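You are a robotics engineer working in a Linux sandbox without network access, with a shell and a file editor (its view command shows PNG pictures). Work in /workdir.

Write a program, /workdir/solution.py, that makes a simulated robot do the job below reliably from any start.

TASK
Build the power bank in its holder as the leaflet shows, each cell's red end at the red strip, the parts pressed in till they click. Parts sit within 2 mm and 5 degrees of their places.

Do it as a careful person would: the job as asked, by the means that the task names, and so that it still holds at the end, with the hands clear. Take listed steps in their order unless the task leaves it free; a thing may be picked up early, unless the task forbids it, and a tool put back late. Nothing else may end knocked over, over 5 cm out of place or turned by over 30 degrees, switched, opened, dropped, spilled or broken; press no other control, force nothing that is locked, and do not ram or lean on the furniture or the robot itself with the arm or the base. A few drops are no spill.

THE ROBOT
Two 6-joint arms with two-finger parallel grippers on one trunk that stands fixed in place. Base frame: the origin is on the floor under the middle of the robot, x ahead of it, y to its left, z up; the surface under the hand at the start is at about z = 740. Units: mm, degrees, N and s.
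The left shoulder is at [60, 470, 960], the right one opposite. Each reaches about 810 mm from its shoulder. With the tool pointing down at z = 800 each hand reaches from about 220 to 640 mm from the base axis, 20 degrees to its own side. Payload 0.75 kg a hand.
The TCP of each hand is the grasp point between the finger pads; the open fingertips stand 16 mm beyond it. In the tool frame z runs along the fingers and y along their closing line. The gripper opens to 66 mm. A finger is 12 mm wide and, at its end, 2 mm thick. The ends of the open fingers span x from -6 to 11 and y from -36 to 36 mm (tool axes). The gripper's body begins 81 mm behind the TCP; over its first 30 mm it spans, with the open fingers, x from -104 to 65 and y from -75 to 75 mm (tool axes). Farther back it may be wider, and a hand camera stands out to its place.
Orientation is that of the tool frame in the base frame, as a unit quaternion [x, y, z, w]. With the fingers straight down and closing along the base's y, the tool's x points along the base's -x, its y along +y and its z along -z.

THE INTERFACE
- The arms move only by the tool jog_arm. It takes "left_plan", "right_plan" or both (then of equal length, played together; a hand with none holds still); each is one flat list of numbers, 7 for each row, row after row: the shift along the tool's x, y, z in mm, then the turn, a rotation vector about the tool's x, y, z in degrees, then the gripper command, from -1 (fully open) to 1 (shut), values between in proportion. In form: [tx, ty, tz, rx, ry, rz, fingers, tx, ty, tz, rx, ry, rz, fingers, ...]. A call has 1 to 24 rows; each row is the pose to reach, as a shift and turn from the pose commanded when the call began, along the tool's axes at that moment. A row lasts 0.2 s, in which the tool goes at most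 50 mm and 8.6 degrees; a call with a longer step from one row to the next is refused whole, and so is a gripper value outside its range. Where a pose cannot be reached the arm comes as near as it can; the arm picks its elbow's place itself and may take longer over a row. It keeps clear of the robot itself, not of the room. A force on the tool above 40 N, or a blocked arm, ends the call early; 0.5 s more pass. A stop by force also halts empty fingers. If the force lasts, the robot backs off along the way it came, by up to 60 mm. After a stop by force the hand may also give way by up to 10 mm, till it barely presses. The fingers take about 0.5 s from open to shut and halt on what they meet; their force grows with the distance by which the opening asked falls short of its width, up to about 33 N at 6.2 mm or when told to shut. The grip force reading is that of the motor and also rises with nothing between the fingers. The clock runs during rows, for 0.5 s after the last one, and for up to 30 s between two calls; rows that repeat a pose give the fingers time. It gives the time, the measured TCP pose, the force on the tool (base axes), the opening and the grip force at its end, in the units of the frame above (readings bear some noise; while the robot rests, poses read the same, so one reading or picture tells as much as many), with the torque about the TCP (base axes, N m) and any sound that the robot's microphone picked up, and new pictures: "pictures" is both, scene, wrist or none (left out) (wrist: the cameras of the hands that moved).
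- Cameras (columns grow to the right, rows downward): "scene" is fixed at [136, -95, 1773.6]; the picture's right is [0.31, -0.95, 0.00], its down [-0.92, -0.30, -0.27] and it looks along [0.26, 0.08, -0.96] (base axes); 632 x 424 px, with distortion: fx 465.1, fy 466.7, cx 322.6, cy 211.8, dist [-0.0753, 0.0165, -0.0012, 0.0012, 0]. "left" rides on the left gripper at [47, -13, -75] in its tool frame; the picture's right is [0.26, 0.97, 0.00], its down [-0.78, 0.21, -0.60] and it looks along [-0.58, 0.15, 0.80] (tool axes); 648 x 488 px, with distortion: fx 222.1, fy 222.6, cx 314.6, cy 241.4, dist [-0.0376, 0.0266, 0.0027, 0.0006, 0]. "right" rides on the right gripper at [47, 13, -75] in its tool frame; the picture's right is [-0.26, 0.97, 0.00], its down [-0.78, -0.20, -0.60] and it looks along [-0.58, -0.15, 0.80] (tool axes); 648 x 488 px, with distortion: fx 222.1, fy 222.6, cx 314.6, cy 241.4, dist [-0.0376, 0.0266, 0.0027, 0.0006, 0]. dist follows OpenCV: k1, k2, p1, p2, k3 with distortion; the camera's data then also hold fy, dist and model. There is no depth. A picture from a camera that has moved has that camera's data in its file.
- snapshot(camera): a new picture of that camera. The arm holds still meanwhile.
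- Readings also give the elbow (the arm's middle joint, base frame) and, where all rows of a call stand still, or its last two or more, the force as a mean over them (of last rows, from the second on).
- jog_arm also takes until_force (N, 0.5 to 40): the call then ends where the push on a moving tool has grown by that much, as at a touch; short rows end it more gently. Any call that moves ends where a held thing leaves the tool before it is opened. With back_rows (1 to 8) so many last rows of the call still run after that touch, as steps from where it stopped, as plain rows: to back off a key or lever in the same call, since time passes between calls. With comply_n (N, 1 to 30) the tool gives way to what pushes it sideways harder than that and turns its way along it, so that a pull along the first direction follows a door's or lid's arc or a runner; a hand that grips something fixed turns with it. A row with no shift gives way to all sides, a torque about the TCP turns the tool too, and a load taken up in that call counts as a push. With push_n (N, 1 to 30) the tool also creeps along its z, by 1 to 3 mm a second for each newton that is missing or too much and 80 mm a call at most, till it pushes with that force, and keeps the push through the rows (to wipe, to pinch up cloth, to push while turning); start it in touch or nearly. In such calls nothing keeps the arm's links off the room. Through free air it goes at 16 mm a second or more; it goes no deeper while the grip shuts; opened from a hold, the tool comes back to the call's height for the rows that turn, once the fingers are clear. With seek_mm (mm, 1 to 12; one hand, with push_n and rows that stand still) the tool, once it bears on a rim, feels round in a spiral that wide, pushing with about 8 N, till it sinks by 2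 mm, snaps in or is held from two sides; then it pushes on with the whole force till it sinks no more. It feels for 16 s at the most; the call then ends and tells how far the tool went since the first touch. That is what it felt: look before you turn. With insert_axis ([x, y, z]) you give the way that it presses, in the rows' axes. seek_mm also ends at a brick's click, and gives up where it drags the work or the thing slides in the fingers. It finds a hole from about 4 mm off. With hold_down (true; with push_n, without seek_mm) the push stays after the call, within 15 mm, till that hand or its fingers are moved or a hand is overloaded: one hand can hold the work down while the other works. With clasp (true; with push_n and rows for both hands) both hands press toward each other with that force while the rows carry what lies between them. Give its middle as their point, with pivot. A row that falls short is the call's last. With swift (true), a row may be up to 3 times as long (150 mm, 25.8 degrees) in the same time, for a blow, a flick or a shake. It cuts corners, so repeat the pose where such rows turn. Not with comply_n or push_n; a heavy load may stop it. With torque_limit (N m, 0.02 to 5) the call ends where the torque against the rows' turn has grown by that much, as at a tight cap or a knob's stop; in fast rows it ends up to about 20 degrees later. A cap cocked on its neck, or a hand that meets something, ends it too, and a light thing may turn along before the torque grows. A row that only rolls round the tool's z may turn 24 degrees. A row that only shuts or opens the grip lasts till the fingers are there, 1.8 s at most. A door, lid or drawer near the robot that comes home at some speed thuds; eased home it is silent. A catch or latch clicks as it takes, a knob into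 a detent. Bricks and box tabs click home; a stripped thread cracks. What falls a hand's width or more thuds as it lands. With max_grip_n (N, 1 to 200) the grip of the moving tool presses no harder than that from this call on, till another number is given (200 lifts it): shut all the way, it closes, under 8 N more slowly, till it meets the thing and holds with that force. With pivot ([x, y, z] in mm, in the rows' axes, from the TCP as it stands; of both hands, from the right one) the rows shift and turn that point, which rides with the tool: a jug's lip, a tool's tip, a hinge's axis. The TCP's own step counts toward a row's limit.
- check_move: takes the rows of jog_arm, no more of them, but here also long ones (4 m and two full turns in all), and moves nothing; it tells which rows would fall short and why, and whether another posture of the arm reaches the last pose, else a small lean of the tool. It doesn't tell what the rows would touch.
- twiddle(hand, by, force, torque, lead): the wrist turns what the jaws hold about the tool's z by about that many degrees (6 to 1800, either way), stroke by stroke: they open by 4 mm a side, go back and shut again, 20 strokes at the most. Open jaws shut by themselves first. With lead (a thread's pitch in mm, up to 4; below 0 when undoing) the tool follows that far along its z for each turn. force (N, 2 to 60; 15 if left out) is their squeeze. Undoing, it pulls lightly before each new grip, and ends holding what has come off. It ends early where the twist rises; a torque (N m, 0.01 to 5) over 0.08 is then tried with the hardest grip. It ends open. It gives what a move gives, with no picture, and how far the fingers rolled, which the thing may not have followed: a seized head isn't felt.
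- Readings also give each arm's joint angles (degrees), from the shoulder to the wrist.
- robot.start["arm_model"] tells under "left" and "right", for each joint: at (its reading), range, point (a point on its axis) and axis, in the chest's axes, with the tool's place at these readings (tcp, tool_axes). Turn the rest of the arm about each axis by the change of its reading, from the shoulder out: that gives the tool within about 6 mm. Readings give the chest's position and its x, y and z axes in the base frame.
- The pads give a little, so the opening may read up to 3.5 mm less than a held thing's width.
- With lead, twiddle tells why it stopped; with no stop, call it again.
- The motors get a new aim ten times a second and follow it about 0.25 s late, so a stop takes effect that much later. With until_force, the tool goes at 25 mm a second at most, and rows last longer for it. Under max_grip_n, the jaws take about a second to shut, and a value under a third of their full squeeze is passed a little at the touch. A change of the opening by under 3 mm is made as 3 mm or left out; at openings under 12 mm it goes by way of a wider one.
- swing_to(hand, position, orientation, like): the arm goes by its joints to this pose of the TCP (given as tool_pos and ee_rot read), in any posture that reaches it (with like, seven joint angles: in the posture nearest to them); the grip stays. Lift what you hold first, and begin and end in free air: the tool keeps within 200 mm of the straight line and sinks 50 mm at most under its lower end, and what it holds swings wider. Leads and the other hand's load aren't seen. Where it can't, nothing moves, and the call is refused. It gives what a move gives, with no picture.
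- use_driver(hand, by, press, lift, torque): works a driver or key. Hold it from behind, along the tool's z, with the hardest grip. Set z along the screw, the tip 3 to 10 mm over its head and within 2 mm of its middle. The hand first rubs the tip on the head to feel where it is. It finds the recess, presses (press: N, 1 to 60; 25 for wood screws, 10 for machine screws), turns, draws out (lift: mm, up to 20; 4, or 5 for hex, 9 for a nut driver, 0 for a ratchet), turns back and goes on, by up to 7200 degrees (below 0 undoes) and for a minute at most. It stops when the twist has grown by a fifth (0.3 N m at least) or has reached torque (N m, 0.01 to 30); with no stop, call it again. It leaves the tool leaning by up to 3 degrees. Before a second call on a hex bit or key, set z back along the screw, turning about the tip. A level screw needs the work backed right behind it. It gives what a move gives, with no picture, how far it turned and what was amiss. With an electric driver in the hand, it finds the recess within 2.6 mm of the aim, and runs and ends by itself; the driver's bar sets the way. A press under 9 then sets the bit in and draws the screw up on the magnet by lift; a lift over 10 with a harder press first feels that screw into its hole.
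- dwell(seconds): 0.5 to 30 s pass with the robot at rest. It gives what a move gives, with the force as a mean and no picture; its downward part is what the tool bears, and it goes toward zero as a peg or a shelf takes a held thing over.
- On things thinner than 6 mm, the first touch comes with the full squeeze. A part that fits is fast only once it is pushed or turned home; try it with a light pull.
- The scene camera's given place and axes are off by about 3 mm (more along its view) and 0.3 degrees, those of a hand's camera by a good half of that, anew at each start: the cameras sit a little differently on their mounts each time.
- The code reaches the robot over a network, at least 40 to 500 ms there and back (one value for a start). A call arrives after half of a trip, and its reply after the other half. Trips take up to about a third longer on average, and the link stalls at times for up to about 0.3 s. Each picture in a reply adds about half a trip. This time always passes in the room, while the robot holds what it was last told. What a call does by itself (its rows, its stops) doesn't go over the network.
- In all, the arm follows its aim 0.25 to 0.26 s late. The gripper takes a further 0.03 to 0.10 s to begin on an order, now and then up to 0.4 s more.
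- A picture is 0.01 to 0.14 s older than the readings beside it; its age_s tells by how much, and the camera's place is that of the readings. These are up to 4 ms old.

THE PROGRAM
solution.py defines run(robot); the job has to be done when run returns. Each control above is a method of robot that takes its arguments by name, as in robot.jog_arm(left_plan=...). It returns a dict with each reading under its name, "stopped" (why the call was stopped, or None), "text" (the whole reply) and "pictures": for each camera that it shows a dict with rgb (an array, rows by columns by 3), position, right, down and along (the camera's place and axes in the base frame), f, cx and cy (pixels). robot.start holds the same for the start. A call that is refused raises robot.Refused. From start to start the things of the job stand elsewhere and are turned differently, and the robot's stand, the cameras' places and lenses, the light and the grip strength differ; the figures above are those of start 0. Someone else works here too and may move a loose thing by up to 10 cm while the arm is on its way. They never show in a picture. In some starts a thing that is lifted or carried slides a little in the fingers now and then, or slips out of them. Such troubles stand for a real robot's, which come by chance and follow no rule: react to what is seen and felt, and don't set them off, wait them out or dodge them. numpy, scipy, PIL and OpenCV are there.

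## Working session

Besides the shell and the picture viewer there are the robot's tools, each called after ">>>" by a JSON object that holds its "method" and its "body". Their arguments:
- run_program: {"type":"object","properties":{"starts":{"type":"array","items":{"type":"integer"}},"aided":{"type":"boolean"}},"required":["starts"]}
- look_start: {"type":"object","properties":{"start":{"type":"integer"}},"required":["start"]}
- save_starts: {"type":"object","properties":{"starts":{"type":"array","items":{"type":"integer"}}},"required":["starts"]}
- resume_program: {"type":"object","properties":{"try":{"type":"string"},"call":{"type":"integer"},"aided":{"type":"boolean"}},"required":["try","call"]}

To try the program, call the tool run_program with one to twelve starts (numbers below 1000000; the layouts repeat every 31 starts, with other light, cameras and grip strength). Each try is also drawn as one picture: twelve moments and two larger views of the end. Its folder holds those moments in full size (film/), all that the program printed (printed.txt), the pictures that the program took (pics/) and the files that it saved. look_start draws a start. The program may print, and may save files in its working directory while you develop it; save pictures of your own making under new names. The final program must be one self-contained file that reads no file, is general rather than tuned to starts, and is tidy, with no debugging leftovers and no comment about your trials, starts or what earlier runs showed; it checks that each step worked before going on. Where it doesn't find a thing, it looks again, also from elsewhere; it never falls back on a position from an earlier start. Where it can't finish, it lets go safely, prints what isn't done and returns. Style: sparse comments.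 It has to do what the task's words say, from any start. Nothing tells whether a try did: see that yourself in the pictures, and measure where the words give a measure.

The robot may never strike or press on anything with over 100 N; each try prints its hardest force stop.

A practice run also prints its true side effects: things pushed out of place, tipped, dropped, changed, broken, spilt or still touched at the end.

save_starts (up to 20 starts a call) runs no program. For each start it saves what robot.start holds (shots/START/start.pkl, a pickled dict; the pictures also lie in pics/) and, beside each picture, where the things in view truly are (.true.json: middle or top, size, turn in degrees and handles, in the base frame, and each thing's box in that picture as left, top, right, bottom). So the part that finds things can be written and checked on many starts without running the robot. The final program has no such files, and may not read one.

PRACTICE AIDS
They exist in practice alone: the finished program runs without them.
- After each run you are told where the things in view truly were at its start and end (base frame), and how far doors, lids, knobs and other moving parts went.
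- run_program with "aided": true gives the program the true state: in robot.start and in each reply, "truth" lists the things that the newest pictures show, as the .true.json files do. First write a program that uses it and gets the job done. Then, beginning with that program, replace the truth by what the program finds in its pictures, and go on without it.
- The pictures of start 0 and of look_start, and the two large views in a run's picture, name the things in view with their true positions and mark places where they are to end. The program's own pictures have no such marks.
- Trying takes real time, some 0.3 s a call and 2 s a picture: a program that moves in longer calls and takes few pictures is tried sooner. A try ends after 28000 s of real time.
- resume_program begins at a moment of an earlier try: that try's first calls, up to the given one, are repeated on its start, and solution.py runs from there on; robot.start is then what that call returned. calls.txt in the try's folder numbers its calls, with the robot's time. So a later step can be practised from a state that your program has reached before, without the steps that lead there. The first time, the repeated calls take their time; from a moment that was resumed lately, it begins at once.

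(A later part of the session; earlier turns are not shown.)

```bash
cd /workdir; cat src/f_bench.py
```

```text
# ---------------------------------------------------------------- the bench: what is where, and moving about

PARK = np.array([0, -10, 115, 0, 65, 0.0])
DOWN = np.diag([-1.0, 1, -1])
BEHIND = Shape([Solid([(x + 0.4 * z, y, z) for x in (215, 400) for y in (-600, 900) for z in (0, 300)], PALE, True)], 400)
STANCES = np.array([[[turn(Z * swing) @ turn(-Y * tilt) @ DOWN @ turn(Z * roll) for roll in range(0, 360, 15)]
                     for tilt in range(0, 55, 3)] for swing in range(-60, 61, 15)])
BESIDE = Shape([box(-300, 215, 530, 900, 0, 90, PALE, True)], 400)


def strain(q):
    """How awkward a posture is; endless where the joints do not allow it."""
    _, shoulder, elbow, forearm, wrist, roll = np.moveaxis(q, -1, 0)
    points, _, T = linkage(np.zeros(3), q)
    (x, y, _), (back_x, back_y, back_z) = np.moveaxis(points[..., 3, :], -1, 0), np.moveaxis(T[..., :3, :] @ (-104, 0, -96, 1), -1, 0)
    from_body = np.min([(np.hypot(x + SHOULDER[0], SHOULDER[1] - abs(y)) - 200) / 2.5, (x - 115) / 2,
                        np.maximum(back_x - 135, back_z + 130), np.hypot(back_x, back_y) - 150], 0)
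    excesses = ((58 - elbow) / 12, (42 - elbow) / 3, (28 - wrist) / 8, (shoulder - 62) / 4, (abs(roll) - 158) / 8, abs(forearm) / 70,
                (22 - from_body) / 4)
    return np.where(((q > LOWEST) & (q < HIGHEST)).all(-1) & (from_body > 0), (np.maximum(excesses, 0) ** 2).sum(0), np.inf)


def pointed(arm, tip, tilt, roll=0.0, swing=0.0):
    """The tool with its tips at a point, leaning away from the shoulder."""
    R = turn(Z * (heading(np.asarray(tip) - arm.shoulder) + swing)) @ turn(-Y * tilt) @ DOWN @ turn(Z * (roll + swing))
    return pose(tip - R @ TIP, R)


def lowest(bodies):
    return min(apply(b.T, b.shape.points)[:, 2].min() for b in bodies)


def has_room(part, things):
    """False where a find coincides with a known thing."""
    others = [b for b in things if b.shape not in TRAYS or part.shape in TRAYS]
    return clearance([part], others, 1) > -5 and all(b.distances(part.middle[None], 1)[0] > 0 for b in others)


class Bench:
    def __init__(self, robot):
        self.link = Link(robot)
        self.arms = [Arm(self.link, side) for side in ('left', 'right')]
        self.holder, self.shell = (Body(SHAPES[name], flat(520, 0, TABLE, 0)) for name in ('holder', 'shell'))
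        self.parts, self.stands, self.sightings, self.tried, self.witness = [], [], [], [], None

    def other(self, arm):
        return self.arms[arm is self.arms[0]]

    def named(self, name):
        return next((p for p in self.parts if p.name == name), None)

    def things(self, but=None):
        return [self.holder, self.shell] + [p for p in self.parts if p is not but and all(p is not arm.held for arm in self.arms)]

    def landmarks(self, part=None):
        """The things to steer by at the holder, first the one that takes a part."""
        marks = [self.shell, self.holder] + [p for p in self.parts if p.seated]
        return sorted(marks, key=lambda b: not (part and part.name in SOCKETS and b.shape is SHAPES['charger']))

    def obstacles(self, but=None):
        return self.things(but) + self.stands + [Body(BEHIND, self.holder.T), Body(BESIDE, self.holder.T)]

    def on_mat(self, points):
        """Which points lie well within the table's edges."""
        return (np.abs(points[..., :2] - self.holder.T[:2, 3]) < (185, 290)).all(-1)

    def strain(self, arm, T):
        """How awkward poses of the tool are, the more so where they have been tried before."""
        tries = sum((a is arm) & (norm(T[:, :3, 3] - P[:3, 3]) < 25) & ((T[:, :3, :3] * P[:3, :3]).sum((1, 2)) > 2.88) for a, P in self.tried)
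        return np.maximum(strain(arm.joints_for(T)), strain(arm.joints_for(shifted(T, Z * 15)))) + 2 * tries ** 2

    def loaded(self, arm, T):
        return hand(T, max(arm.opening, arm.grip)) + ([Body(arm.held.shape, T @ arm.hold)] if arm.held else [])

    def way(self, arm, q):
        """A joint path to q that arches over what is in between."""
        around = self.obstacles() + self.loaded(self.other(arm), self.other(arm).tool)

        def room(posture):
            bodies = self.loaded(arm, arm.tool_at(posture))
            return min(clearance(bodies, around, 20), lowest(bodies) - TABLE - 14)
        ends = room(arm.q) - 2, room(q) - 2
        far, angle = gap(arm.tool, arm.tool_at(q))
        u = np.linspace(0, 1, int(max(far / 30, angle / 6, np.abs(q - arm.q).max() / 6)) + 4)[1:]
        u = (u + u * u * (3 - 2 * u)) / 2
        need = np.minimum(18, np.minimum(ends[0] + 2 * far * u, ends[1] + 2 * far * (1 - u)))
        best = None
        for lift, fold in ((0, 0), (3, 0), (6, 0), (10, 4), (15, 10), (22, 20), (32, 30)):
            path = arm.q + np.outer(u, q - arm.q) + np.outer(np.sin(np.pi * u).clip(0) ** 0.7, (0, -lift - fold / 2, fold, 0, 0, 0))
            worst = min(room(p) - n for p, n in zip(path, need))
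            if best is None or worst > best[0]:
                best = worst, path
            if worst >= 0:
                break
        return best[1]

    def travel(self, arm, goal, pictures='none'):
        q = arm.joints_for(goal) if np.ndim(goal) == 2 else goal
        if not np.isfinite(strain(q)):
            raise Setback('a pose is out of reach')
        if norm(arm.tool_at(q)[:3, 3] - arm.tool[:3, 3]) > 90:
            arm.local = np.eye(4)
        try:
            move({arm: self.way(arm, q)}, pictures, wait=2)
        except Setback:
            self.tried += [(arm, arm.tool_at(q))] * 2
            raise

    def park(self, arm):
        self.witness = None
        q = np.r_[PARK[:5], np.clip(arm.q[5], -150, 150)]
        if np.abs(q - arm.q).max() > 5:
            self.travel(arm, q)

    def viewpoint(self, arm, target, distance, direction, busy=()):
        """The cost and the posture at which the camera sees a point clear of the fingers, looking about along a direction."""
        R = np.tile(turn(Z * heading(target - arm.shoulder)) @ STANCES[::2, ::3].reshape(-1, 3, 3), (3, 1, 1))
        rays, farther = R @ arm.mount[:3, :3] @ unit(np.array([0, -0.4, 1])), np.repeat([0, 20, 45], len(R) // 3)
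        T = pose(target - rays * (distance + farther)[:, None] - R @ arm.mount[:3, 3], R)
        q, around = arm.joints_for(T), self.obstacles()
        cost = self.strain(arm, T) + (norm(rays - unit(direction)) / 0.25) ** 2 + np.abs(q - arm.q).max(1) / 100 + farther / 20
        outline = np.vstack([apply(b.T, b.shape.points) for b in hand(np.eye(4), arm.grip)])
        cost[(T[:, 2, :3] @ outline.T).min(1) + T[:, 2, 3] < TABLE + 22] = np.inf
        for k in np.argsort(cost)[:200]:
            bodies = hand(T[k], arm.grip)
            if np.isfinite(cost[k]) and clearance(bodies, around, 11) > 10 and clearance(bodies, busy, 26) > 25:
                return cost[k], q[k]
        return np.inf, None

    def view(self, arm):
        other = self.other(arm)
        if arm.side not in arm.reply.get('pictures', {}) or arm.reply['t'] < other.reply['t']:
            reply = self.link.call('snapshot', camera=arm.side)
            arm.reply = dict(arm.reply, t=max(arm.reply['t'], other.reply['t']), pictures=reply['pictures'])
        hands = hand(arm.tool, arm.opening)[:2] + hand(other.tool, other.opening)
        view = View(arm.reply['pictures'][arm.side], arm.camera_at(arm.q), arm.gain, hands)
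        arm.gain, view.arm, view.q = view.gain, arm, arm.q
        return view

    def look(self, target, distance, direction=-Z, arms=None):
        """A view of a point, taken by the arm that does it best."""
        arms = arms or [arm for arm in self.arms if not arm.held]
        options = [(*self.viewpoint(arm, np.array(target, float), distance, direction), arm) for arm in arms]
        _, q, arm = min(options, key=lambda option: option[0] + 2 * (option[2].q[1] < 0))
        if q is None:
            raise Setback('no posture gives a view')
        self.park(self.other(arm))
        self.travel(arm, q, 'wrist')
        return self.view(arm)

    def scene(self, fitted):
        """All things, with only the given ones fitted."""
        for arm in self.arms:
            if arm.held:
                arm.held.T = arm.tool @ arm.hold
        bodies = [self.holder, self.shell] + self.parts
        for body in bodies:
            body.fitted = body in fitted
        return bodies

    # ------------------------------------------------------------ calibration

    def find_mount(self, arm):
        """Finds the camera's place on the hand from the outlines of the fingers."""
        views = []
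        for arm.grip in (24, 45, OPEN):
            send({arm: [arm.aim] * 3}, 'wrist')
            views.append(View(arm.reply['pictures'][arm.side], arm.mount, fingers=hand(np.eye(4), arm.opening, True)[:2]))
        Fit([(view, []) for view in views], [freedom(views, arm.mount[:3, 3], 2, 0.2)], (12, 5, 3))
        arm.mount = views[0].T

    def find_holder(self):
        for arm, y in itertools.product(self.arms, (0, 120, -120)):
            view = self.look((490, y, TABLE), 290, arms=[arm])
            view.cover([])
            kind = KINDS['holder']
            places = candidates(kind, kind.lies, [view], [], lambda p: norm(p[:, :2] - (500, 0)) < 300, 3)
            if self.sight(arm, [flat(*T[:2, 3], TABLE, heading(T[:3, 0])) for T in places]):
                self.holder.T = view.T @ self.sightings[0][2]
                self.holder.T = flat(*self.holder.T[:2, 3], TABLE, heading(self.holder.T[:3, 0]))
                return self.calibrate()
        raise GiveUp('the holder was not found')

    def sight(self, arm, guesses=None):
        """Fits the holder in the arm's picture, to learn from it where the arm truly is."""
        view, place, fits = self.view(arm), self.holder.T, []
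        starts = {mover: mover.T for mover in [view] + view.fingers}
        size, reaches = ((2.5, 0.8), (12, 5, 3)) if guesses is None else ((10, 3), (30, 12, 6, 3))
        for T in [place] if guesses is None else [G @ pose(Y * bays * 22) for G in guesses for bays in range(-2, 3)]:
            self.holder.T = self.shell.T = T
            fit = Fit([(view, self.scene([self.holder, self.shell]))],
                      [freedom(list(starts), arm.tip, *size), freedom([self.shell], self.shell.middle, (0.4, 0.4, 0), (0, 0, 0.2))], reaches)
            if share(self.holder) > 0.5 and self.holder.support + self.shell.support > 300:
                fits.append((share(self.holder) + share(self.shell), self.sighting(fit, view)))
            for mover, start in starts.items():
                mover.T = start
        self.holder.T = self.shell.T = place
        if fits:
            self.sightings.append(max(fits, key=lambda fit: fit[0])[1])
        return bool(fits)

    def sighting(self, fit, view):
        doubt = fit.doubt(view, self.holder.middle) + np.diag([0.3] * 3 + [0.15] * 3) ** 2
        return view.arm, view.q, inv(view.T) @ self.holder.T, np.linalg.inv(np.linalg.cholesky(doubt))

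    def sight_afar(self, views):
        """Carries the calibration farther out by way of the trays and the lid."""
        for name in ('short tray', 'long tray', 'lid'):
            self.seek(name, views)
        for part in self.parts:
            part.T = flat(*part.T[:3, 3], heading(part.T[:3, 0]))
        bodies = self.scene(self.things())
        freedoms = [freedom([view] + view.fingers, view.T[:3, 3], 4, 1) for view in views]
        for view, free in zip(views, freedoms):
            Fit([(view, bodies)], [free], (14, 6))
        freedoms += [freedom([p], p.middle, (5, 5, 3 * (p.shape not in TRAYS)), (0, 0, 2)) for p in self.parts]
        fit, before = Fit([(view, bodies) for view in views], freedoms, (7, 5, 3), 400), self.holder.T
        self.sightings += [self.sighting(fit, view) for view in views]
        self.calibrate()
        for mover in self.parts + views + [finger for view in views for finger in view.fingers]:
            mover.T = self.holder.T @ inv(before) @ mover.T

    def calibrate(self):
        """Adjusts the arms' errors and the holder's place to all sightings of the holder."""
        count, start = len(ERROR_SIZES), self.holder.T
        groups = [[np.array(column) for column in zip(*(s[1:] for s in self.sightings if s[0] is arm))] for arm in self.arms]

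        def holder_at(x):
            return start @ flat(30 * x[-3], 30 * x[-2], 0, 5 * x[-1])

        def misses(x):
            found = [x]
            for k, (arm, group) in enumerate(zip(self.arms, groups)):
                if group:
                    q, relative, weight = group
                    E = arm.camera_at(q, x[k * count:(k + 1) * count] * ERROR_SIZES) @ relative @ inv(holder_at(x))
                    miss = np.c_[apply(E, self.holder.middle) - self.holder.middle, turn_of(E)]
                    found.append((weight @ miss[..., None]).ravel())
            return np.concatenate(found)
        x = np.r_[np.concatenate([arm.error / ERROR_SIZES for arm in self.arms]), 0, 0, 0]
        for _ in range(3):
            r = misses(x)
            J = np.array([(misses(x + 1e-3 * d) - r) / 1e-3 for d in np.eye(len(x))]).T
            w = np.where(np.arange(len(r)) < len(x), 1, (1 + (r / 4) ** 2) ** -0.25)
            x = x - np.linalg.lstsq(J * w[:, None], r * w, rcond=None)[0]
        for k, arm in enumerate(self.arms):
            arm.error = x[k * count:(k + 1) * count] * ERROR_SIZES
        self.holder.T = self.shell.T = holder_at(x)

    def tour(self, arm):
        """Looks at the holder in several postures."""
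        self.park(self.other(arm))
        stops = (-150, 0, 130), (-90, 30, 90), (-30, -30, 110), (30, 25, 90), (90, -30, 80), (150, 10, 100)
        for roll, swing, height in stops[::1 if arm.q[5] < 0 else -1]:
            tip = self.holder.middle + Z * (height - 15) - unit(self.holder.middle - arm.shoulder) * (1, 1, 0) * (20 + 60 * (abs(roll) < 60))
            options = np.array([arm.joints_for(pointed(arm, tip, tilt, roll, swing * s)) for tilt in range(10, 55, 5) for s in (1, 0.5, 0)])
            cost = strain(options) + np.arange(len(options)) * 0.1 + np.arange(len(options)) % 3
            if np.isfinite(cost.min()):
                self.travel(arm, options[cost.argmin()], 'wrist')
                if self.sight(arm, [self.holder.T] if sum(s[0] is arm for s in self.sightings) < 3 else None):
                    self.calibrate()

    # ------------------------------------------------------------ keeping track of the loose things

    def region(self, name):
        """Where on the table a kind of thing is looked for; the neighbour's kit and the leaflet lie beyond."""
        x, y = self.holder.T[:2, 3]
        return lambda p: (p[:, 0] > 240) & (p[:, 0] < x + 210) & (p[:, 1] > y - 470) & (p[:, 1] < y + (540 if name == 'cell' else 345))

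    def take_stock(self, views):
        """Checks the known things against the views and looks in them for the missing ones."""
        for part in [p for p in self.things()[2:] if not p.seated]:
            others, T = self.things(part), part.T
            for view in views:
                view.cover(others)
            if part.kind.marks.agreement(T[None], views)[1][0] > 0.5:
                refine(part, views, others, 2)
                if part.score < 0.35:
                    self.parts.remove(part)
        for name in list(KINDS)[1:]:
            self.seek(name, views)

    def seek(self, name, views):
        kind, (tray, rack) = KINDS[name], RACKS.get(name, (None, None))
        while wanted := kind.count - sum(p.name == name for p in self.parts):
            found = search(name, views, self.things(), None, hints=[p.T @ rack for p in self.parts if p.name == tray])
            count = len(self.parts)
            for lies in [kind.lies[:2]] + [LEANING] * (name == 'cell'):
                found = found or [p for p in search(name, views, self.things(), self.region(name), wanted, lies) if has_room(p, self.things())]
            for part in found:
                if len(self.parts) < count + wanted and has_room(part, self.things()):
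                    self.parts.append(part)
            if len(self.parts) == count:
                return

    def examine(self, part):
        """Looks closely at a part, from several sides where its top has to be told; false if it is not there."""
        kind, others, middle = part.kind, self.things(part), part.middle
        facing = part.T[:3, 1] * (1, 1, 0) * np.sign(part.T[0, 1]) * kind.thin
        view = self.look(middle, 105 + part.shape.radius / 2, facing - Z)
        found = search(part.name, [view], others, lambda p: norm((p - middle)[:, :2]) < 25 + part.shape.radius / 2, hints=[part.T])
        if found and 'strip' in part.name:  # its contacts look alike
            found = search(part.name, [view], others, None, hints=[found[0].T @ pose(X * shift) for shift in (0, -22, 22, -44, 44)])
        if not found or not has_room(found[0], [p for p in self.parts if p.seated and p.name == part.name]):
            return False
        part.T = found[0].T
        level = min((z for z in levels_of(others) if borne(part.middle[None, :2], others, z)[0]), key=lambda z: abs(z - part.foot), default=part.foot)
        if kind.small or (part.prone or part.name == 'cell' and abs(part.T[2, 0]) < 0.04) and part.foot < level + 1.5 * part.prone:
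            part.T = lowered(part, view, level)
        if part.name in ('torch', 'gauge'):
            self.find_top(part, view, level)
        return True

    def find_top(self, part, view, level):
        """Tells by looks from several sides which way round a block lies."""
        kind, others, yaw = part.kind, self.things(part), heading(max(part.T[:2, :3].T, key=norm))
        ways = [Part(part.name, flat(0, 0, 0, yaw + quarter) @ lie) for lie in kind.lies for quarter in range(0, 360, 90)]
        ways = [w for k, w in enumerate(ways) if all(gap(kind.likes(v.T, w.T), w.T)[1] > 5 for v in ways[:k])]
        totals, signs, faced = np.zeros(len(ways)), np.zeros(len(ways)), []
        for way in ways:
            way.T = shifted(way.T, part.middle - way.middle)
            way.T = lowered(way, view, level)
        while True:
            for k, way in enumerate(ways):
                refine(way, [view], others, 2.5, (14, 6, 3))
                totals[k] += way.score - 0.2 * (way.T[2, 2] < -0.5)
                signs[k] += top_shown(way, view)
                way.T = lowered(way, view, level)
            order = np.argsort(-totals - 1.5 * signs)
            part.T = ways[order[0]].T
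            if len(faced) > 3 or faced and signs[order[0]] > 0.5:
                return
            sides = [ways[k].T[:3, 2] * (1, 1, 0) for k in order] + [X, Y, -X, -Y]
            faced.append(next(unit(s) for s in sides if norm(s) > 0.5 and all(unit(s) @ f < 0.7 for f in faced)))
            view = self.look(part.middle, 105, -faced[-1] - Z)
            view.cover(others)

    def look_round(self, point):
        self.take_stock([self.look(point, 190, np.r_[slant, -1]) for slant in ((0.5, 0.3), (0, -0.3))])

    def survey(self, slant=(0, 0)):
        views = []
        for arm, (x, y) in itertools.product(self.arms, ((110, 40), (90, 230), (-120, 260), (-140, 40))):
            arm.grip = arm.grip if arm.held else OPEN
            with contextlib.suppress(Setback):
                views.append(self.look(self.holder.T[:3, 3] + (x, y * arm.sign, 0), 230, np.r_[slant, -1], None if arm.held else [arm]))
        return views
```

```bash
cd /workdir; cat src/e_parts.py src/g_plan.py
```

```text
# ---------------------------------------------------------------- the parts: their places and the ways to hold them

def grasps(close, width, tips, tilts, rise=5, cost=0.0, along=-Z):
    """Tool poses in a part's frame that pinch along an axis, tilted about it, with their widths and costs."""
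    found = []
    for tip, tilt, flip in itertools.product(np.reshape(tips, (-1, 3)), tilts, SIDES):
        z = turn(close * tilt) @ along
        R = np.c_[np.cross(close * flip, z), close * flip, z]
        found.append((pose(tip - along * rise * abs(np.sin(np.radians(tilt))) - R @ TIP, R), width, cost + abs(tip[0]) / 60))
    return found


def small_grasps(close, width, height):
    tilts = [0, 12, 24, 36, 42, 48, 54, 66, 78, 90, 102, 114, 126, 138, 156, 180]
    return [g for sign in SIDES for tilt in tilts[sign < 0:]
            for g in grasps(close, width, Z * height + turn(close * sign * tilt) @ Z * 1.2 * (tilt > 20), [sign * tilt], 0)]


def end_grasps(length, tilts, cost=1):
    """Grips from end to end, good only for fetching a part that lies."""
    return [g for tilt in tilts for g in grasps(Z, length, Z * length / 2 - turn(Z * tilt) @ X, [tilt], 0, cost, X)]


TILTS = np.arange(-48, 49, 8)
UPRIGHT, ON_FACE, ON_SIDE, UPSIDE_DOWN = (pose(rotation=turn(v)) for v in (0 * X, 90 * X, 90 * Y, 180 * X))
LEANING = [pose(rotation=turn(Y * angle)) for angle in (-30, -15, 15, 30)]
STRIP_GRIPS = -56, -44, -30, -15, 0, 15, 30, 44, 56
HALF_TURN = [UPRIGHT, flat(0, 0, 0, 180)]


class Kind:
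    """A sort of thing: how it looks and may lie, the turns that leave it the same, and the ways to hold it."""

    def __init__(self, name, colour, lies=(UPRIGHT,), symmetries=(UPRIGHT,), grips=(), rests=(), drop=1, entry=1.7, count=1, turn=180):
        self.name, self.shape, self.entry, self.count, self.turn = name, SHAPES[name], entry, count, turn
        self.step = np.clip(np.sort(self.shape.high - self.shape.low)[1] / 4, 3, 14)
        self.marks, self.sketch = Marks(self.shape, colour, 140, 1.5 + self.step / 3), Marks(self.shape, colour, 30, 1.5 + self.step)
        self.lies, self.symmetries, self.rests, self.drop = np.array(lies), np.array(symmetries), rests, drop
        self.grips, self.widths, self.costs = (np.array([g[k] for g in grips]) for k in range(3))
        self.axis, self.thin = {'cell': X, 'button': Z}.get(name), bool(self.shape.high[1] < 2)
        self.nose, self.small, self.room = 8 * (name == 'cell'), bool(self.shape.radius < 20), 6.5 if name == 'charger' else 9

    def likes(self, T, other):
        """The pose that looks the same as T and is turned least from another."""
        options = T @ self.symmetries
        if self.axis is not None:
            options = [S @ pose(rotation=turn(self.axis * twist_about(inv(S) @ other, self.axis))) for S in options]
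        return min(options, key=lambda S: gap(S, other)[1])


def twist_about(T, axis):
    q = Rotation.from_matrix(T[:3, :3]).as_quat()
    return wrap(2 * np.degrees(np.arctan2(q[:3] @ axis, q[3])))


def plate(name, colour, thickness, places):
    """A plate is held by its faces, and by its edges only to pick it up where it lies flat."""
    grips = grasps(Y, thickness, [(x, 0, 10.5) for x in places], TILTS)
    grips += grasps(Z, 17, [(x, 0.9 - thickness / 2, 8.5) for x in places if abs(x) < 35], TILTS, 5, 0, -Y)
    return Kind(name, colour, (UPRIGHT, ON_FACE, inv(ON_FACE)), HALF_TURN, grips, drop=3, entry=9, turn=90)


KINDS = {kind.name: kind for kind in (
    Kind('holder', AMBER, turn=30), Kind('short tray', PALE, turn=60), Kind('long tray', PALE, turn=45), Kind('lid', STEEL),
    Kind('cell', MINT, symmetries=[pose(rotation=turn(X * a)) for a in (0, -10, 10, -20, 20, -30, 30)],
         grips=grasps(Y, 18, [(x, 0, -3) for x in (-24, -12, 0, 12, 24)], TILTS, 4), rests=[UPRIGHT], drop=10, entry=16, count=6),
    Kind('charger', GREEN, grips=grasps(X, 34.1, (0, -7.5, 4.4), TILTS), rests=[UPRIGHT]),
    plate('red strip', RED, 2, STRIP_GRIPS), plate('white strip', WHITE, 2, STRIP_GRIPS),
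    plate('guard', BLUE, 3, (-23, -12, 0, 12, 23)),
    Kind('torch', YELLOW, (UPRIGHT, ON_SIDE, ON_FACE, UPSIDE_DOWN), HALF_TURN,
         small_grasps(X, 10, 7) + small_grasps(Y, 12, 7) + end_grasps(14, range(0, 180, 12), 8), (UPRIGHT, ON_SIDE, ON_FACE)),
    Kind('button', ORANGE, (UPRIGHT, ON_FACE),
         [flat(0, 0, 0, yaw) @ end for yaw in range(0, 360, 15) for end in (UPRIGHT, shifted(UPSIDE_DOWN, 17 * Z))],
         small_grasps(X, 9, 8.5) + end_grasps(17, [0]), (UPRIGHT, ON_FACE, UPSIDE_DOWN)),
    Kind('gauge', WHITE, (UPRIGHT, ON_FACE, ON_SIDE, UPSIDE_DOWN), HALF_TURN,
         small_grasps(X, 26, 8) + small_grasps(Y, 11, 8) + end_grasps(16, range(6, 180, 12)), (UPRIGHT, ON_FACE)))}
LEVELS = {SHAPES['long tray']: [6], SHAPES['short tray']: [6, 15], SHAPES['lid']: [13], SHAPES['shell']: [FLOOR, 26]}
RACKS = {'charger': ('short tray', flat(45, -47.5, 15, -4)), 'guard': ('short tray', flat(73.5, 35.7, 6, 90)),
         'red strip': ('long tray', flat(118, 0, 6, 90)), 'white strip': ('long tray', flat(72, 0, 6, 90))}
TRAYS = SHAPES['long tray'], SHAPES['short tray']
BOARD = flat(0, POCKET, FLOOR + 0.5, 0)
STEPS = [('charger', BOARD)] + [(name, BOARD @ flat(*SOCKETS[name][:2], 2.5, 0)) for name in ('torch', 'gauge', 'button')] + \
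        [('guard', flat(0, SLOT, FLOOR, 0)), ('red strip', flat(34.1, 20.7, FLOOR, 90)), ('white strip', flat(-34.1, 20.7, FLOOR, 90))] + \
        [('cell', flat(0, y, FLOOR + 9, 0)) for y in BAYS[::-1]] + [('lid', flat(0, 0, 25.9, 0))]


class Part(Body):
    def __init__(self, name, T):
        super().__init__(SHAPES[name], T)
        self.name, self.kind, self.symmetries = name, KINDS[name], KINDS[name].symmetries
        self.seated, self.score, self.failures = False, 0, 0

    @property
    def foot(self):
        return apply(self.T, self.shape.points)[:, 2].min()

    @property
    def prone(self):
        return self.kind.thin and abs(self.T[2, 1]) > 0.99


def resting(shape, T, level):
    """The pose raised or lowered till the shape stands on a level."""
    return shifted(T, Z * (level - apply(T, shape.points)[:, 2].min()))


def levelled(part):
    """The pose of a part set square on the face that it nearly lies on."""
    axis = max(part.T[:3, :3].T if part.kind.axis is None else [part.T[:3, :3] @ part.kind.axis], key=lambda v: abs(v[2]))
    square = Z * np.sign(axis[2]) if abs(axis[2]) > 0.55 else axis * (1, 1, 0)
    return turned(part.T, unit(np.cross(axis, square)) * angle_between(axis, square), part.middle)


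# ---------------------------------------------------------------- finding things in pictures

def borne(points, supports, level):
    """Which of the points have something right under them at a level, and room above."""
    def distances(z):
        p = np.c_[points, np.full(len(points), z)]
        return np.min([np.full(len(p), z - TABLE)] + [b.shape.distances(apply(inv(b.T), p)) for b in supports], 0)
    return (distances(level) < 3) & (distances(level + 3) > -2)


def levels_of(supports):
    return {TABLE} | {round(b.T[2, 3] + h) for b in supports for h in LEVELS.get(b.shape, [])}


def lowered(part, view, level):
    """The part's pose moved along the line of sight till it stands on a level."""
    ray = part.middle - view.T[:3, 3]
    return shifted(part.T, ray / ray[2] * (level - part.foot))


def candidates(kind, lies, views, supports, region, limit):
    """Rough poses at which a thing's colours agree with the views, the best first."""
    shape, marks, step, poses = kind.shape, kind.marks, kind.step, []
    yaws = np.linspace(-180, 180, int(np.clip(6 * shape.radius / step, 12, 60)), endpoint=False)
    turns = np.array([flat(0, 0, 0, yaw) for yaw in yaws if abs(yaw) <= kind.turn])
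    pixels = [np.argwhere(v.likeness(marks.colours[0])[::2, ::2] > 0.5)[:, ::-1] * 2 for v in views]
    levels = levels_of([] if shape in TRAYS else supports)
    for lie, level, stand in itertools.product(lies, levels, (0, 20) if kind.name == 'lid' else (0,)):
        T = resting(shape, lie, level + stand)
        middle = apply(T, shape.middle)
        seeds = np.vstack([np.zeros((0, 3))] + [v.on_level(p, middle[2]) for v, p in zip(views, pixels) if len(p)])
        seeds = np.rint(seeds[region(seeds), :2] / step).astype(int)
        votes = np.zeros((512, 512), np.float32)
        np.add.at(votes, tuple(seeds.T + 200), 1)
        votes = cv2.blur(votes, (9, 9) if kind.name == 'holder' else (3, 3))
        seeds = np.argwhere(votes > 0.15)
        seeds = (seeds[np.argsort(-votes[tuple(seeds.T)])] - 200) * step
        seeds = seeds[borne(seeds, supports, level)][:1500]
        found = np.tile(turns @ shifted(T, -middle * (1, 1, 0)), (len(seeds), 1, 1, 1))
        found[..., :2, 3] += seeds[:, None]
        poses.append(found.reshape(-1, 4, 4))
    poses, rng = np.concatenate(poses), np.random.default_rng(0)
    for body, u in itertools.product(supports, (-0.7, 0, 0.7)):
        spine = apply(inv(body.T), apply(poses, shape.middle + X * u * shape.high[0]))
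        near = np.flatnonzero(((spine > body.shape.low - 5) & (spine < body.shape.high + 5)).all(1))
        poses = np.delete(poses, near[body.shape.distances(spine[near]) < min(shape.high - shape.middle) - 5], 0)
    for pattern in (kind.sketch, marks):
        poses = poses[np.argsort(-pattern.agreement(poses, views)[0])[:1500]]
    poses = distinct(kind, poses, 3 * limit + 6)
    for size in (0.7, 0.5, 0.35, 0.2) if len(poses) else ():
        steps = rng.normal(size=(50, 4)) * size * (step, step, 2.5, yaws[1] - yaws[0]) * (np.arange(50) > 0)[:, None]
        slides = rng.normal(size=50) * size * shape.high[0] / 7 * (np.arange(50) % 2)
        tried = np.array([[shifted(turned(T, Z * s[3], apply(T, shape.middle)), s[:3] + T[:3, 0] * (1, 1, 0) * slide)
                           for s, slide in zip(steps, slides)] for T in poses])
        score = marks.agreement(tried.reshape(-1, 4, 4), views)[0].reshape(len(poses), -1)
        poses = tried[np.arange(len(poses)), score.argmax(1)][np.argsort(-score.max(1))]
    return distinct(kind, poses, limit)


def distinct(kind, poses, limit):
    """The first of the poses that differ from one another."""
    kept = []
    while len(poses) and len(kept) < limit:
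        kept.append(poses[0])
        near = norm(apply(poses, kind.shape.middle) - apply(poses[0], kind.shape.middle)) < max(6, kind.shape.radius / 3)
        same = (poses[0] @ kind.symmetries)[:, None, :3, :3]
        alike = (poses[:, :3, :3] * same).sum((2, 3)).max(0) > 1 + 2 * np.cos(np.radians(30))
        poses = poses[~(near & alike)]
    return np.array(kept)


def refine(part, views, others, size=3.0, reaches=(10, 5, 3), gripping=False):
    """Fits a lying thing in several views, as the last of them sees it, and gives it a score."""
    lean = size / 2 if gripping else 2 * size if part.shape.radius < 70 else min(size / 4, 0.8)
    if part.kind.small or part.prone:  # its lean cannot be told well enough from pictures
        part.T, lean = levelled(part), 0
    shifts, axes = (size, size, min(size, 4)), np.diag([lean, lean, min(3 * size, 60 * size / part.shape.radius)])
    if gripping and part.kind.thin and abs(part.T[2, 1]) < 0.9:  # edge-on, little but its heading and its place across can be told
        shifts, axes = part.T[:3, :3].T * [[size / 8], [size], [size / 8]], part.T[None, :3, 2] * size / 2
    if part.kind.axis is not None:
        along = part.T[:3, :3] @ part.kind.axis
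        axes = (axes - np.outer(axes @ along, along)).round(6)
    for body in others:
        body.fitted = False
    part.fitted = True
    seeing = [v for v in views if part.kind.marks.agreement(part.T[None], [v])[1][0] > 0.15]
    starts = [v.T for v in seeing]
    Fit([(v, [part] + others) for v in seeing],
        [freedom([part], part.middle, shifts, axes)] + [freedom([v], v.T[:3, 3], 0.002 * norm(v.T[:3, 3] - part.middle), 0.1) for v in seeing], reaches, 250)
    weights = (0.3, 0.8) if part.name == 'white strip' else (1, 0.5)  # in shade it has the colour of its tray
    part.score = np.dot(weights, (part.kind.marks.agreement(part.T[None], views)[0][0], share(part)))
    if seeing:
        part.T = starts[-1] @ inv(seeing[-1].T) @ part.T
    for view, T in zip(seeing, starts):
        view.T = T
    if part.shape in TRAYS:
        part.T = flat(*part.T[:2, 3], TABLE, heading(part.T[:3, 0]))
    if part.kind.thin and part.T[2, 2] > 0.95:  # a slight lean is hard to see, and the fingers take it out
        part.T = turned(part.T, -part.T[:3, 0] * np.degrees(np.arcsin(part.T[2, 1])), apply(part.T, 13 * Z))


def top_shown(part, view):
    """From -1 to 1, how surely a view shows a block's lens or display where the block's pose has it."""
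    top = part.shape.solids[-1]
    points = apply(part.T, top.points.max(0) * [(x, y, 1) for x in (-0.55, 0.55) for y in (-0.3, -0.1, 0.1, 0.3)])
    pixels, facing = view.project(points), unit(view.T[:3, 3] - points.mean(0)) @ part.T[:3, 2]
    x, y = pixels[view.inside(pixels)].round().astype(int).T
    free = view.depths[y // 4, x // 4] > apply(inv(view.T), points)[:, 2].min() - 5
    shown = (2 * view.likeness(top.colour)[y, x] - 1) @ free / len(points) * np.clip(4 * facing - 1, 0, 1)
    return min(shown, max(5 * share(part) - 2, 0))


def search(name, views, others, region, wanted=1, lies=None, hints=()):
    """The likeliest places of a kind of thing, fitted and scored, the best first."""
    kind = KINDS[name]
    for view in views if region or hints else ():
        view.cover(others)
    rough = candidates(kind, kind.lies if lies is None else lies, views, others, region, wanted + 2) if region else []
    found = [Part(name, T) for T in [*hints, *rough]]
    for k, part in enumerate(found):
        if kind.shape in TRAYS:
            refine(part, views, others, 15, (36, 12))
        refine(part, views, others)
        part.score += 0.2 * (k < len(hints))
    return sorted((p for p in found if p.score > 0.5 + 0.2 * kind.small and share(p) > (0.55 if name == 'white strip' else 0.25)), key=lambda p: -p.score)


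# ---------------------------------------------------------------- planning how a part gets to its place

LEG = 6.0
LEANS = np.array([0, -5, 5, -10, 10, -16, 16])


class Step:
    """One arm with one grip, and the pose of the part at which it is taken or left."""

    def __init__(self, what, arm, grip, width, T, lean=0, taker=None):
        self.what, self.arm, self.grip, self.width, self.T, self.lean, self.taker = what, arm, grip, width, T, lean, taker


def nosed(T, angle):
    """A pose with its far end tipped down."""
    return turned(T, Y * angle, T[:3, 3])


def leaned(tools, angle):
    """Tool poses tipped sideways about their tips."""
    tips = apply(tools, TIP)
    R = Rotation.from_rotvec(unit(np.cross(Z, tools[..., :3, 1])).reshape(-1, 3) * angle, degrees=True).as_matrix()
    R = R.reshape(tools.shape[:-2] + (3, 3)) @ tools[..., :3, :3]
    return pose(tips - R @ TIP, R)


class Planner:
    """Finds the cheapest chain of grips, with rests on the lid and handovers in the air, from a part to its place."""

    def __init__(self, bench, part, seat):
        self.bench, self.part, kind = bench, part, part.kind
        self.grips, self.widths, own = kind.grips, kind.widths, kind.costs
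        self.bearer = next((arm for arm in bench.arms if arm.held is part), None)
        if self.bearer:
            self.grips, self.widths, own = np.r_[self.grips, [inv(self.bearer.hold)]], np.r_[self.widths, self.bearer.width], np.r_[own, -3]
        lid = bench.named('lid')
        yaws = range(0, 360, 20)
        rests = [resting(part.shape, lid.T @ flat(0, y, 0, yaw) @ rest, lid.T[2, 3] + 13) for y in (-30, 15, 55) for rest in kind.rests
                 for yaw in (yaws[:1] if part.name == 'button' and abs(rest[2, 2]) > 0.5 else yaws)
                 if part.name != 'cell' or abs(np.sin(np.radians(yaw))) < 0.7]
        self.poses = np.array([part.T, nosed(seat, kind.nose / 2)] + rests)[:, None] @ part.symmetries
        floors = np.array([part.foot, TABLE] + [lid.T[2, 3] + 13] * len(rests))
        self.cost = np.stack([self.effort(arm, self.poses[:, :, None] @ self.grips, floors[:, None, None]) for arm in bench.arms], 2)
        firsts = np.array([np.stack([self.effort(arm, leaned(self.poses[0, :, None] @ self.grips, lean), part.foot) for arm in bench.arms], 1) +
                           abs(lean) / 2.5 + 20 * (kind.thin and abs(lean) > 12) for lean in LEANS])
        self.cost[0], self.leans = firsts.min(0), LEANS[firsts.argmin(0)]
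        self.cost[1] = 2 * self.cost[1] + np.abs(apply(self.grips, TIP)[:, 0]) / 8 + 12 * (np.abs(apply(self.grips, TIP)[:, 0]) > 18) * (part.name == 'cell')
        self.cost += own
        self.checked, self.hop = set(), np.full((2, len(own), len(own)), np.inf)
        if kind.shape.radius > 30:
            rolls = (-45, 0, 45) if kind.thin else (0,)
            self.airs = np.array([flat(x, y, 850, yaw) @ pose(rotation=turn(X * roll))
                                  for x in (370, 430) for y in (-70, 0, 70) for yaw in range(0, 360, 30) for roll in rolls])
            self.air = np.array([self.effort(arm, self.airs[:, None] @ self.grips, TABLE) for arm in bench.arms])
            normals = np.array([turn(Y * a) @ X for a in range(-40, 41, 8)] + [unit(X + t * (Y - Z)) for t in np.arange(-2, 2.1, 0.25)])
            spans = np.array([np.vstack([apply(b.T, b.shape.points) for b in hand(g, max(w + 9, 20))]) for g, w in zip(self.grips, self.widths)]) @ normals.T
            apart = (spans.min(1)[:, None] - spans.max(1)).max(2)
            hop = functools.reduce(np.minimum, (left[:, None] + right for left, right in zip(*self.air)))
            hop += np.where(np.maximum(apart, apart.T) > 10, LEG, np.inf)
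            self.hop = np.array([hop, hop.T])

    def effort(self, arm, tools, floor):
        """The cost of each pose of the tool, as far as that can be told without looking at the things around it."""
        up = tools[..., 2, :]
        tips = np.min([up[..., :3] @ (x, 0, 16) for x in (-2.2, 7.7)], 0) + up[..., 3] - np.abs(up[..., 1]) * (self.widths / 2 + 6)
        palm = (up[..., :3] @ PALM.points.T).min(-1) + up[..., 3]
        ok = (tips > floor + 0.7) & (palm > TABLE + 16) & (up[..., 2] < -0.5)
        T, cost = tools[ok], np.full(ok.shape, np.inf)
        tilt = np.degrees(np.arccos(-T[:, 2, 2].clip(-1, 1)))
        slant = np.degrees(np.arccos(T[:, 2, :3] @ unit(arm.mount[:3, 3] - TIP)))
        cost[ok] = self.bench.strain(arm, T) + (tilt / 36) ** 2 + (slant / 55) ** 2 + \
            (T[:, 2, 1] / 0.25) ** 2 + np.maximum(TABLE + 30 - palm[ok], 0) / 8
        return cost

    def fits(self, k, s, a, g):
        """Checks a grip against the things around a pose and adds the cost of a tight fit; false if that is news."""
        if (k, s, a, g) in self.checked:
            return True
        T, around = leaned(self.poses[k, s] @ self.grips[g], self.leans[s, a, g] * (k == 0)), self.bench.obstacles(self.part)
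        if k == 1:
            drop = drop_for(self.bench, self.part, T, self.widths[g], 3 * (g == len(self.part.kind.grips)))
            extra = np.inf if drop is None else drop / (4 if self.part.name == 'cell' else 1)
        else:
            bodies = [hand(shifted(T, Z * up), self.widths[g] + self.part.kind.room) for up in (0, 12)]
            room = min(min(clearance(b[:2], around), clearance(b[2:], around, 10) - 4) for b in bodies)
            extra = np.inf if room < 0.5 else (6 - room) ** 2 / 6
        self.checked.add((k, s, a, g))
        self.cost[k, s, a, g] += extra
        return extra < 0.3

    def plan(self):
        """The steps to the part's place, or None."""
        while True:
            cost = self.cost.min(1)
            holding = [cost[1]]
            for _ in range(3):
                lying = (cost[2:] + holding[-1]).min((1, 2), initial=np.inf)
                rested = (cost[2:] + lying[:, None, None] + LEG).min(0, initial=np.inf)
                holding.append(np.minimum.reduce([cost[1], rested, (self.hop + holding[-1][::-1, None]).min(2)]))
            steps, uses = [], []

            def use(what, k, a, g):
                s = self.cost[k, :, a, g].argmin()
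                uses.append((k, s, a, g))
                steps.append(Step(what, self.bench.arms[a], self.grips[g], self.widths[g], self.poses[k, s], self.leans[s, a, g] * (k == 0)))

            def take(k, then):
                a, g = np.unravel_index((cost[k] + then).argmin(), then.shape)
                use('pick', k, a, g)
                return a, g
            a, g = (self.bench.arms.index(self.bearer), len(self.grips) - 1) if self.bearer else take(0, holding[-1])
            if not np.isfinite(holding[-1][a, g] + (0 if self.bearer else cost[0, a, g])):
                return None
            for then in holding[-2::-1]:
                rested = cost[2:, a, g] + (cost[2:] + then).min((1, 2), initial=np.inf) + LEG
                passed = self.hop[a, g] + then[1 - a]
                if cost[1, a, g] <= min(rested.min(initial=np.inf), passed.min()):
                    break
                if rested.min(initial=np.inf) < passed.min():
                    use('rest', rested.argmin() + 2, a, g)
                    a, g = take(rested.argmin() + 2, then)
                else:
                    h = passed.argmin()
                    T = self.airs[(self.air[a, :, g] + self.air[1 - a, :, h]).argmin()]
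                    taker = Step('take', self.bench.arms[1 - a], self.grips[h], self.widths[h], T)
                    steps.append(Step('pass', self.bench.arms[a], self.grips[g], self.widths[g], T, taker=taker))
                    a, g = 1 - a, h
            use('seat', 1, a, g)
            if all([self.fits(*u) for u in uses]):
                return steps


def drop_for(bench, part, T, width, more=0):
    """How far above its place a part has to be let go for the fingers to have room."""
    around = bench.obstacles(part)
    for drop in np.arange(0, part.kind.drop + more + 0.1, 1.0):
        bodies = hand(shifted(T, Z * drop), width + 2)
        if clearance(bodies[:2], around, 2) > 0.3 and clearance(bodies[2:], around) > 4:
            return drop
    return None
```

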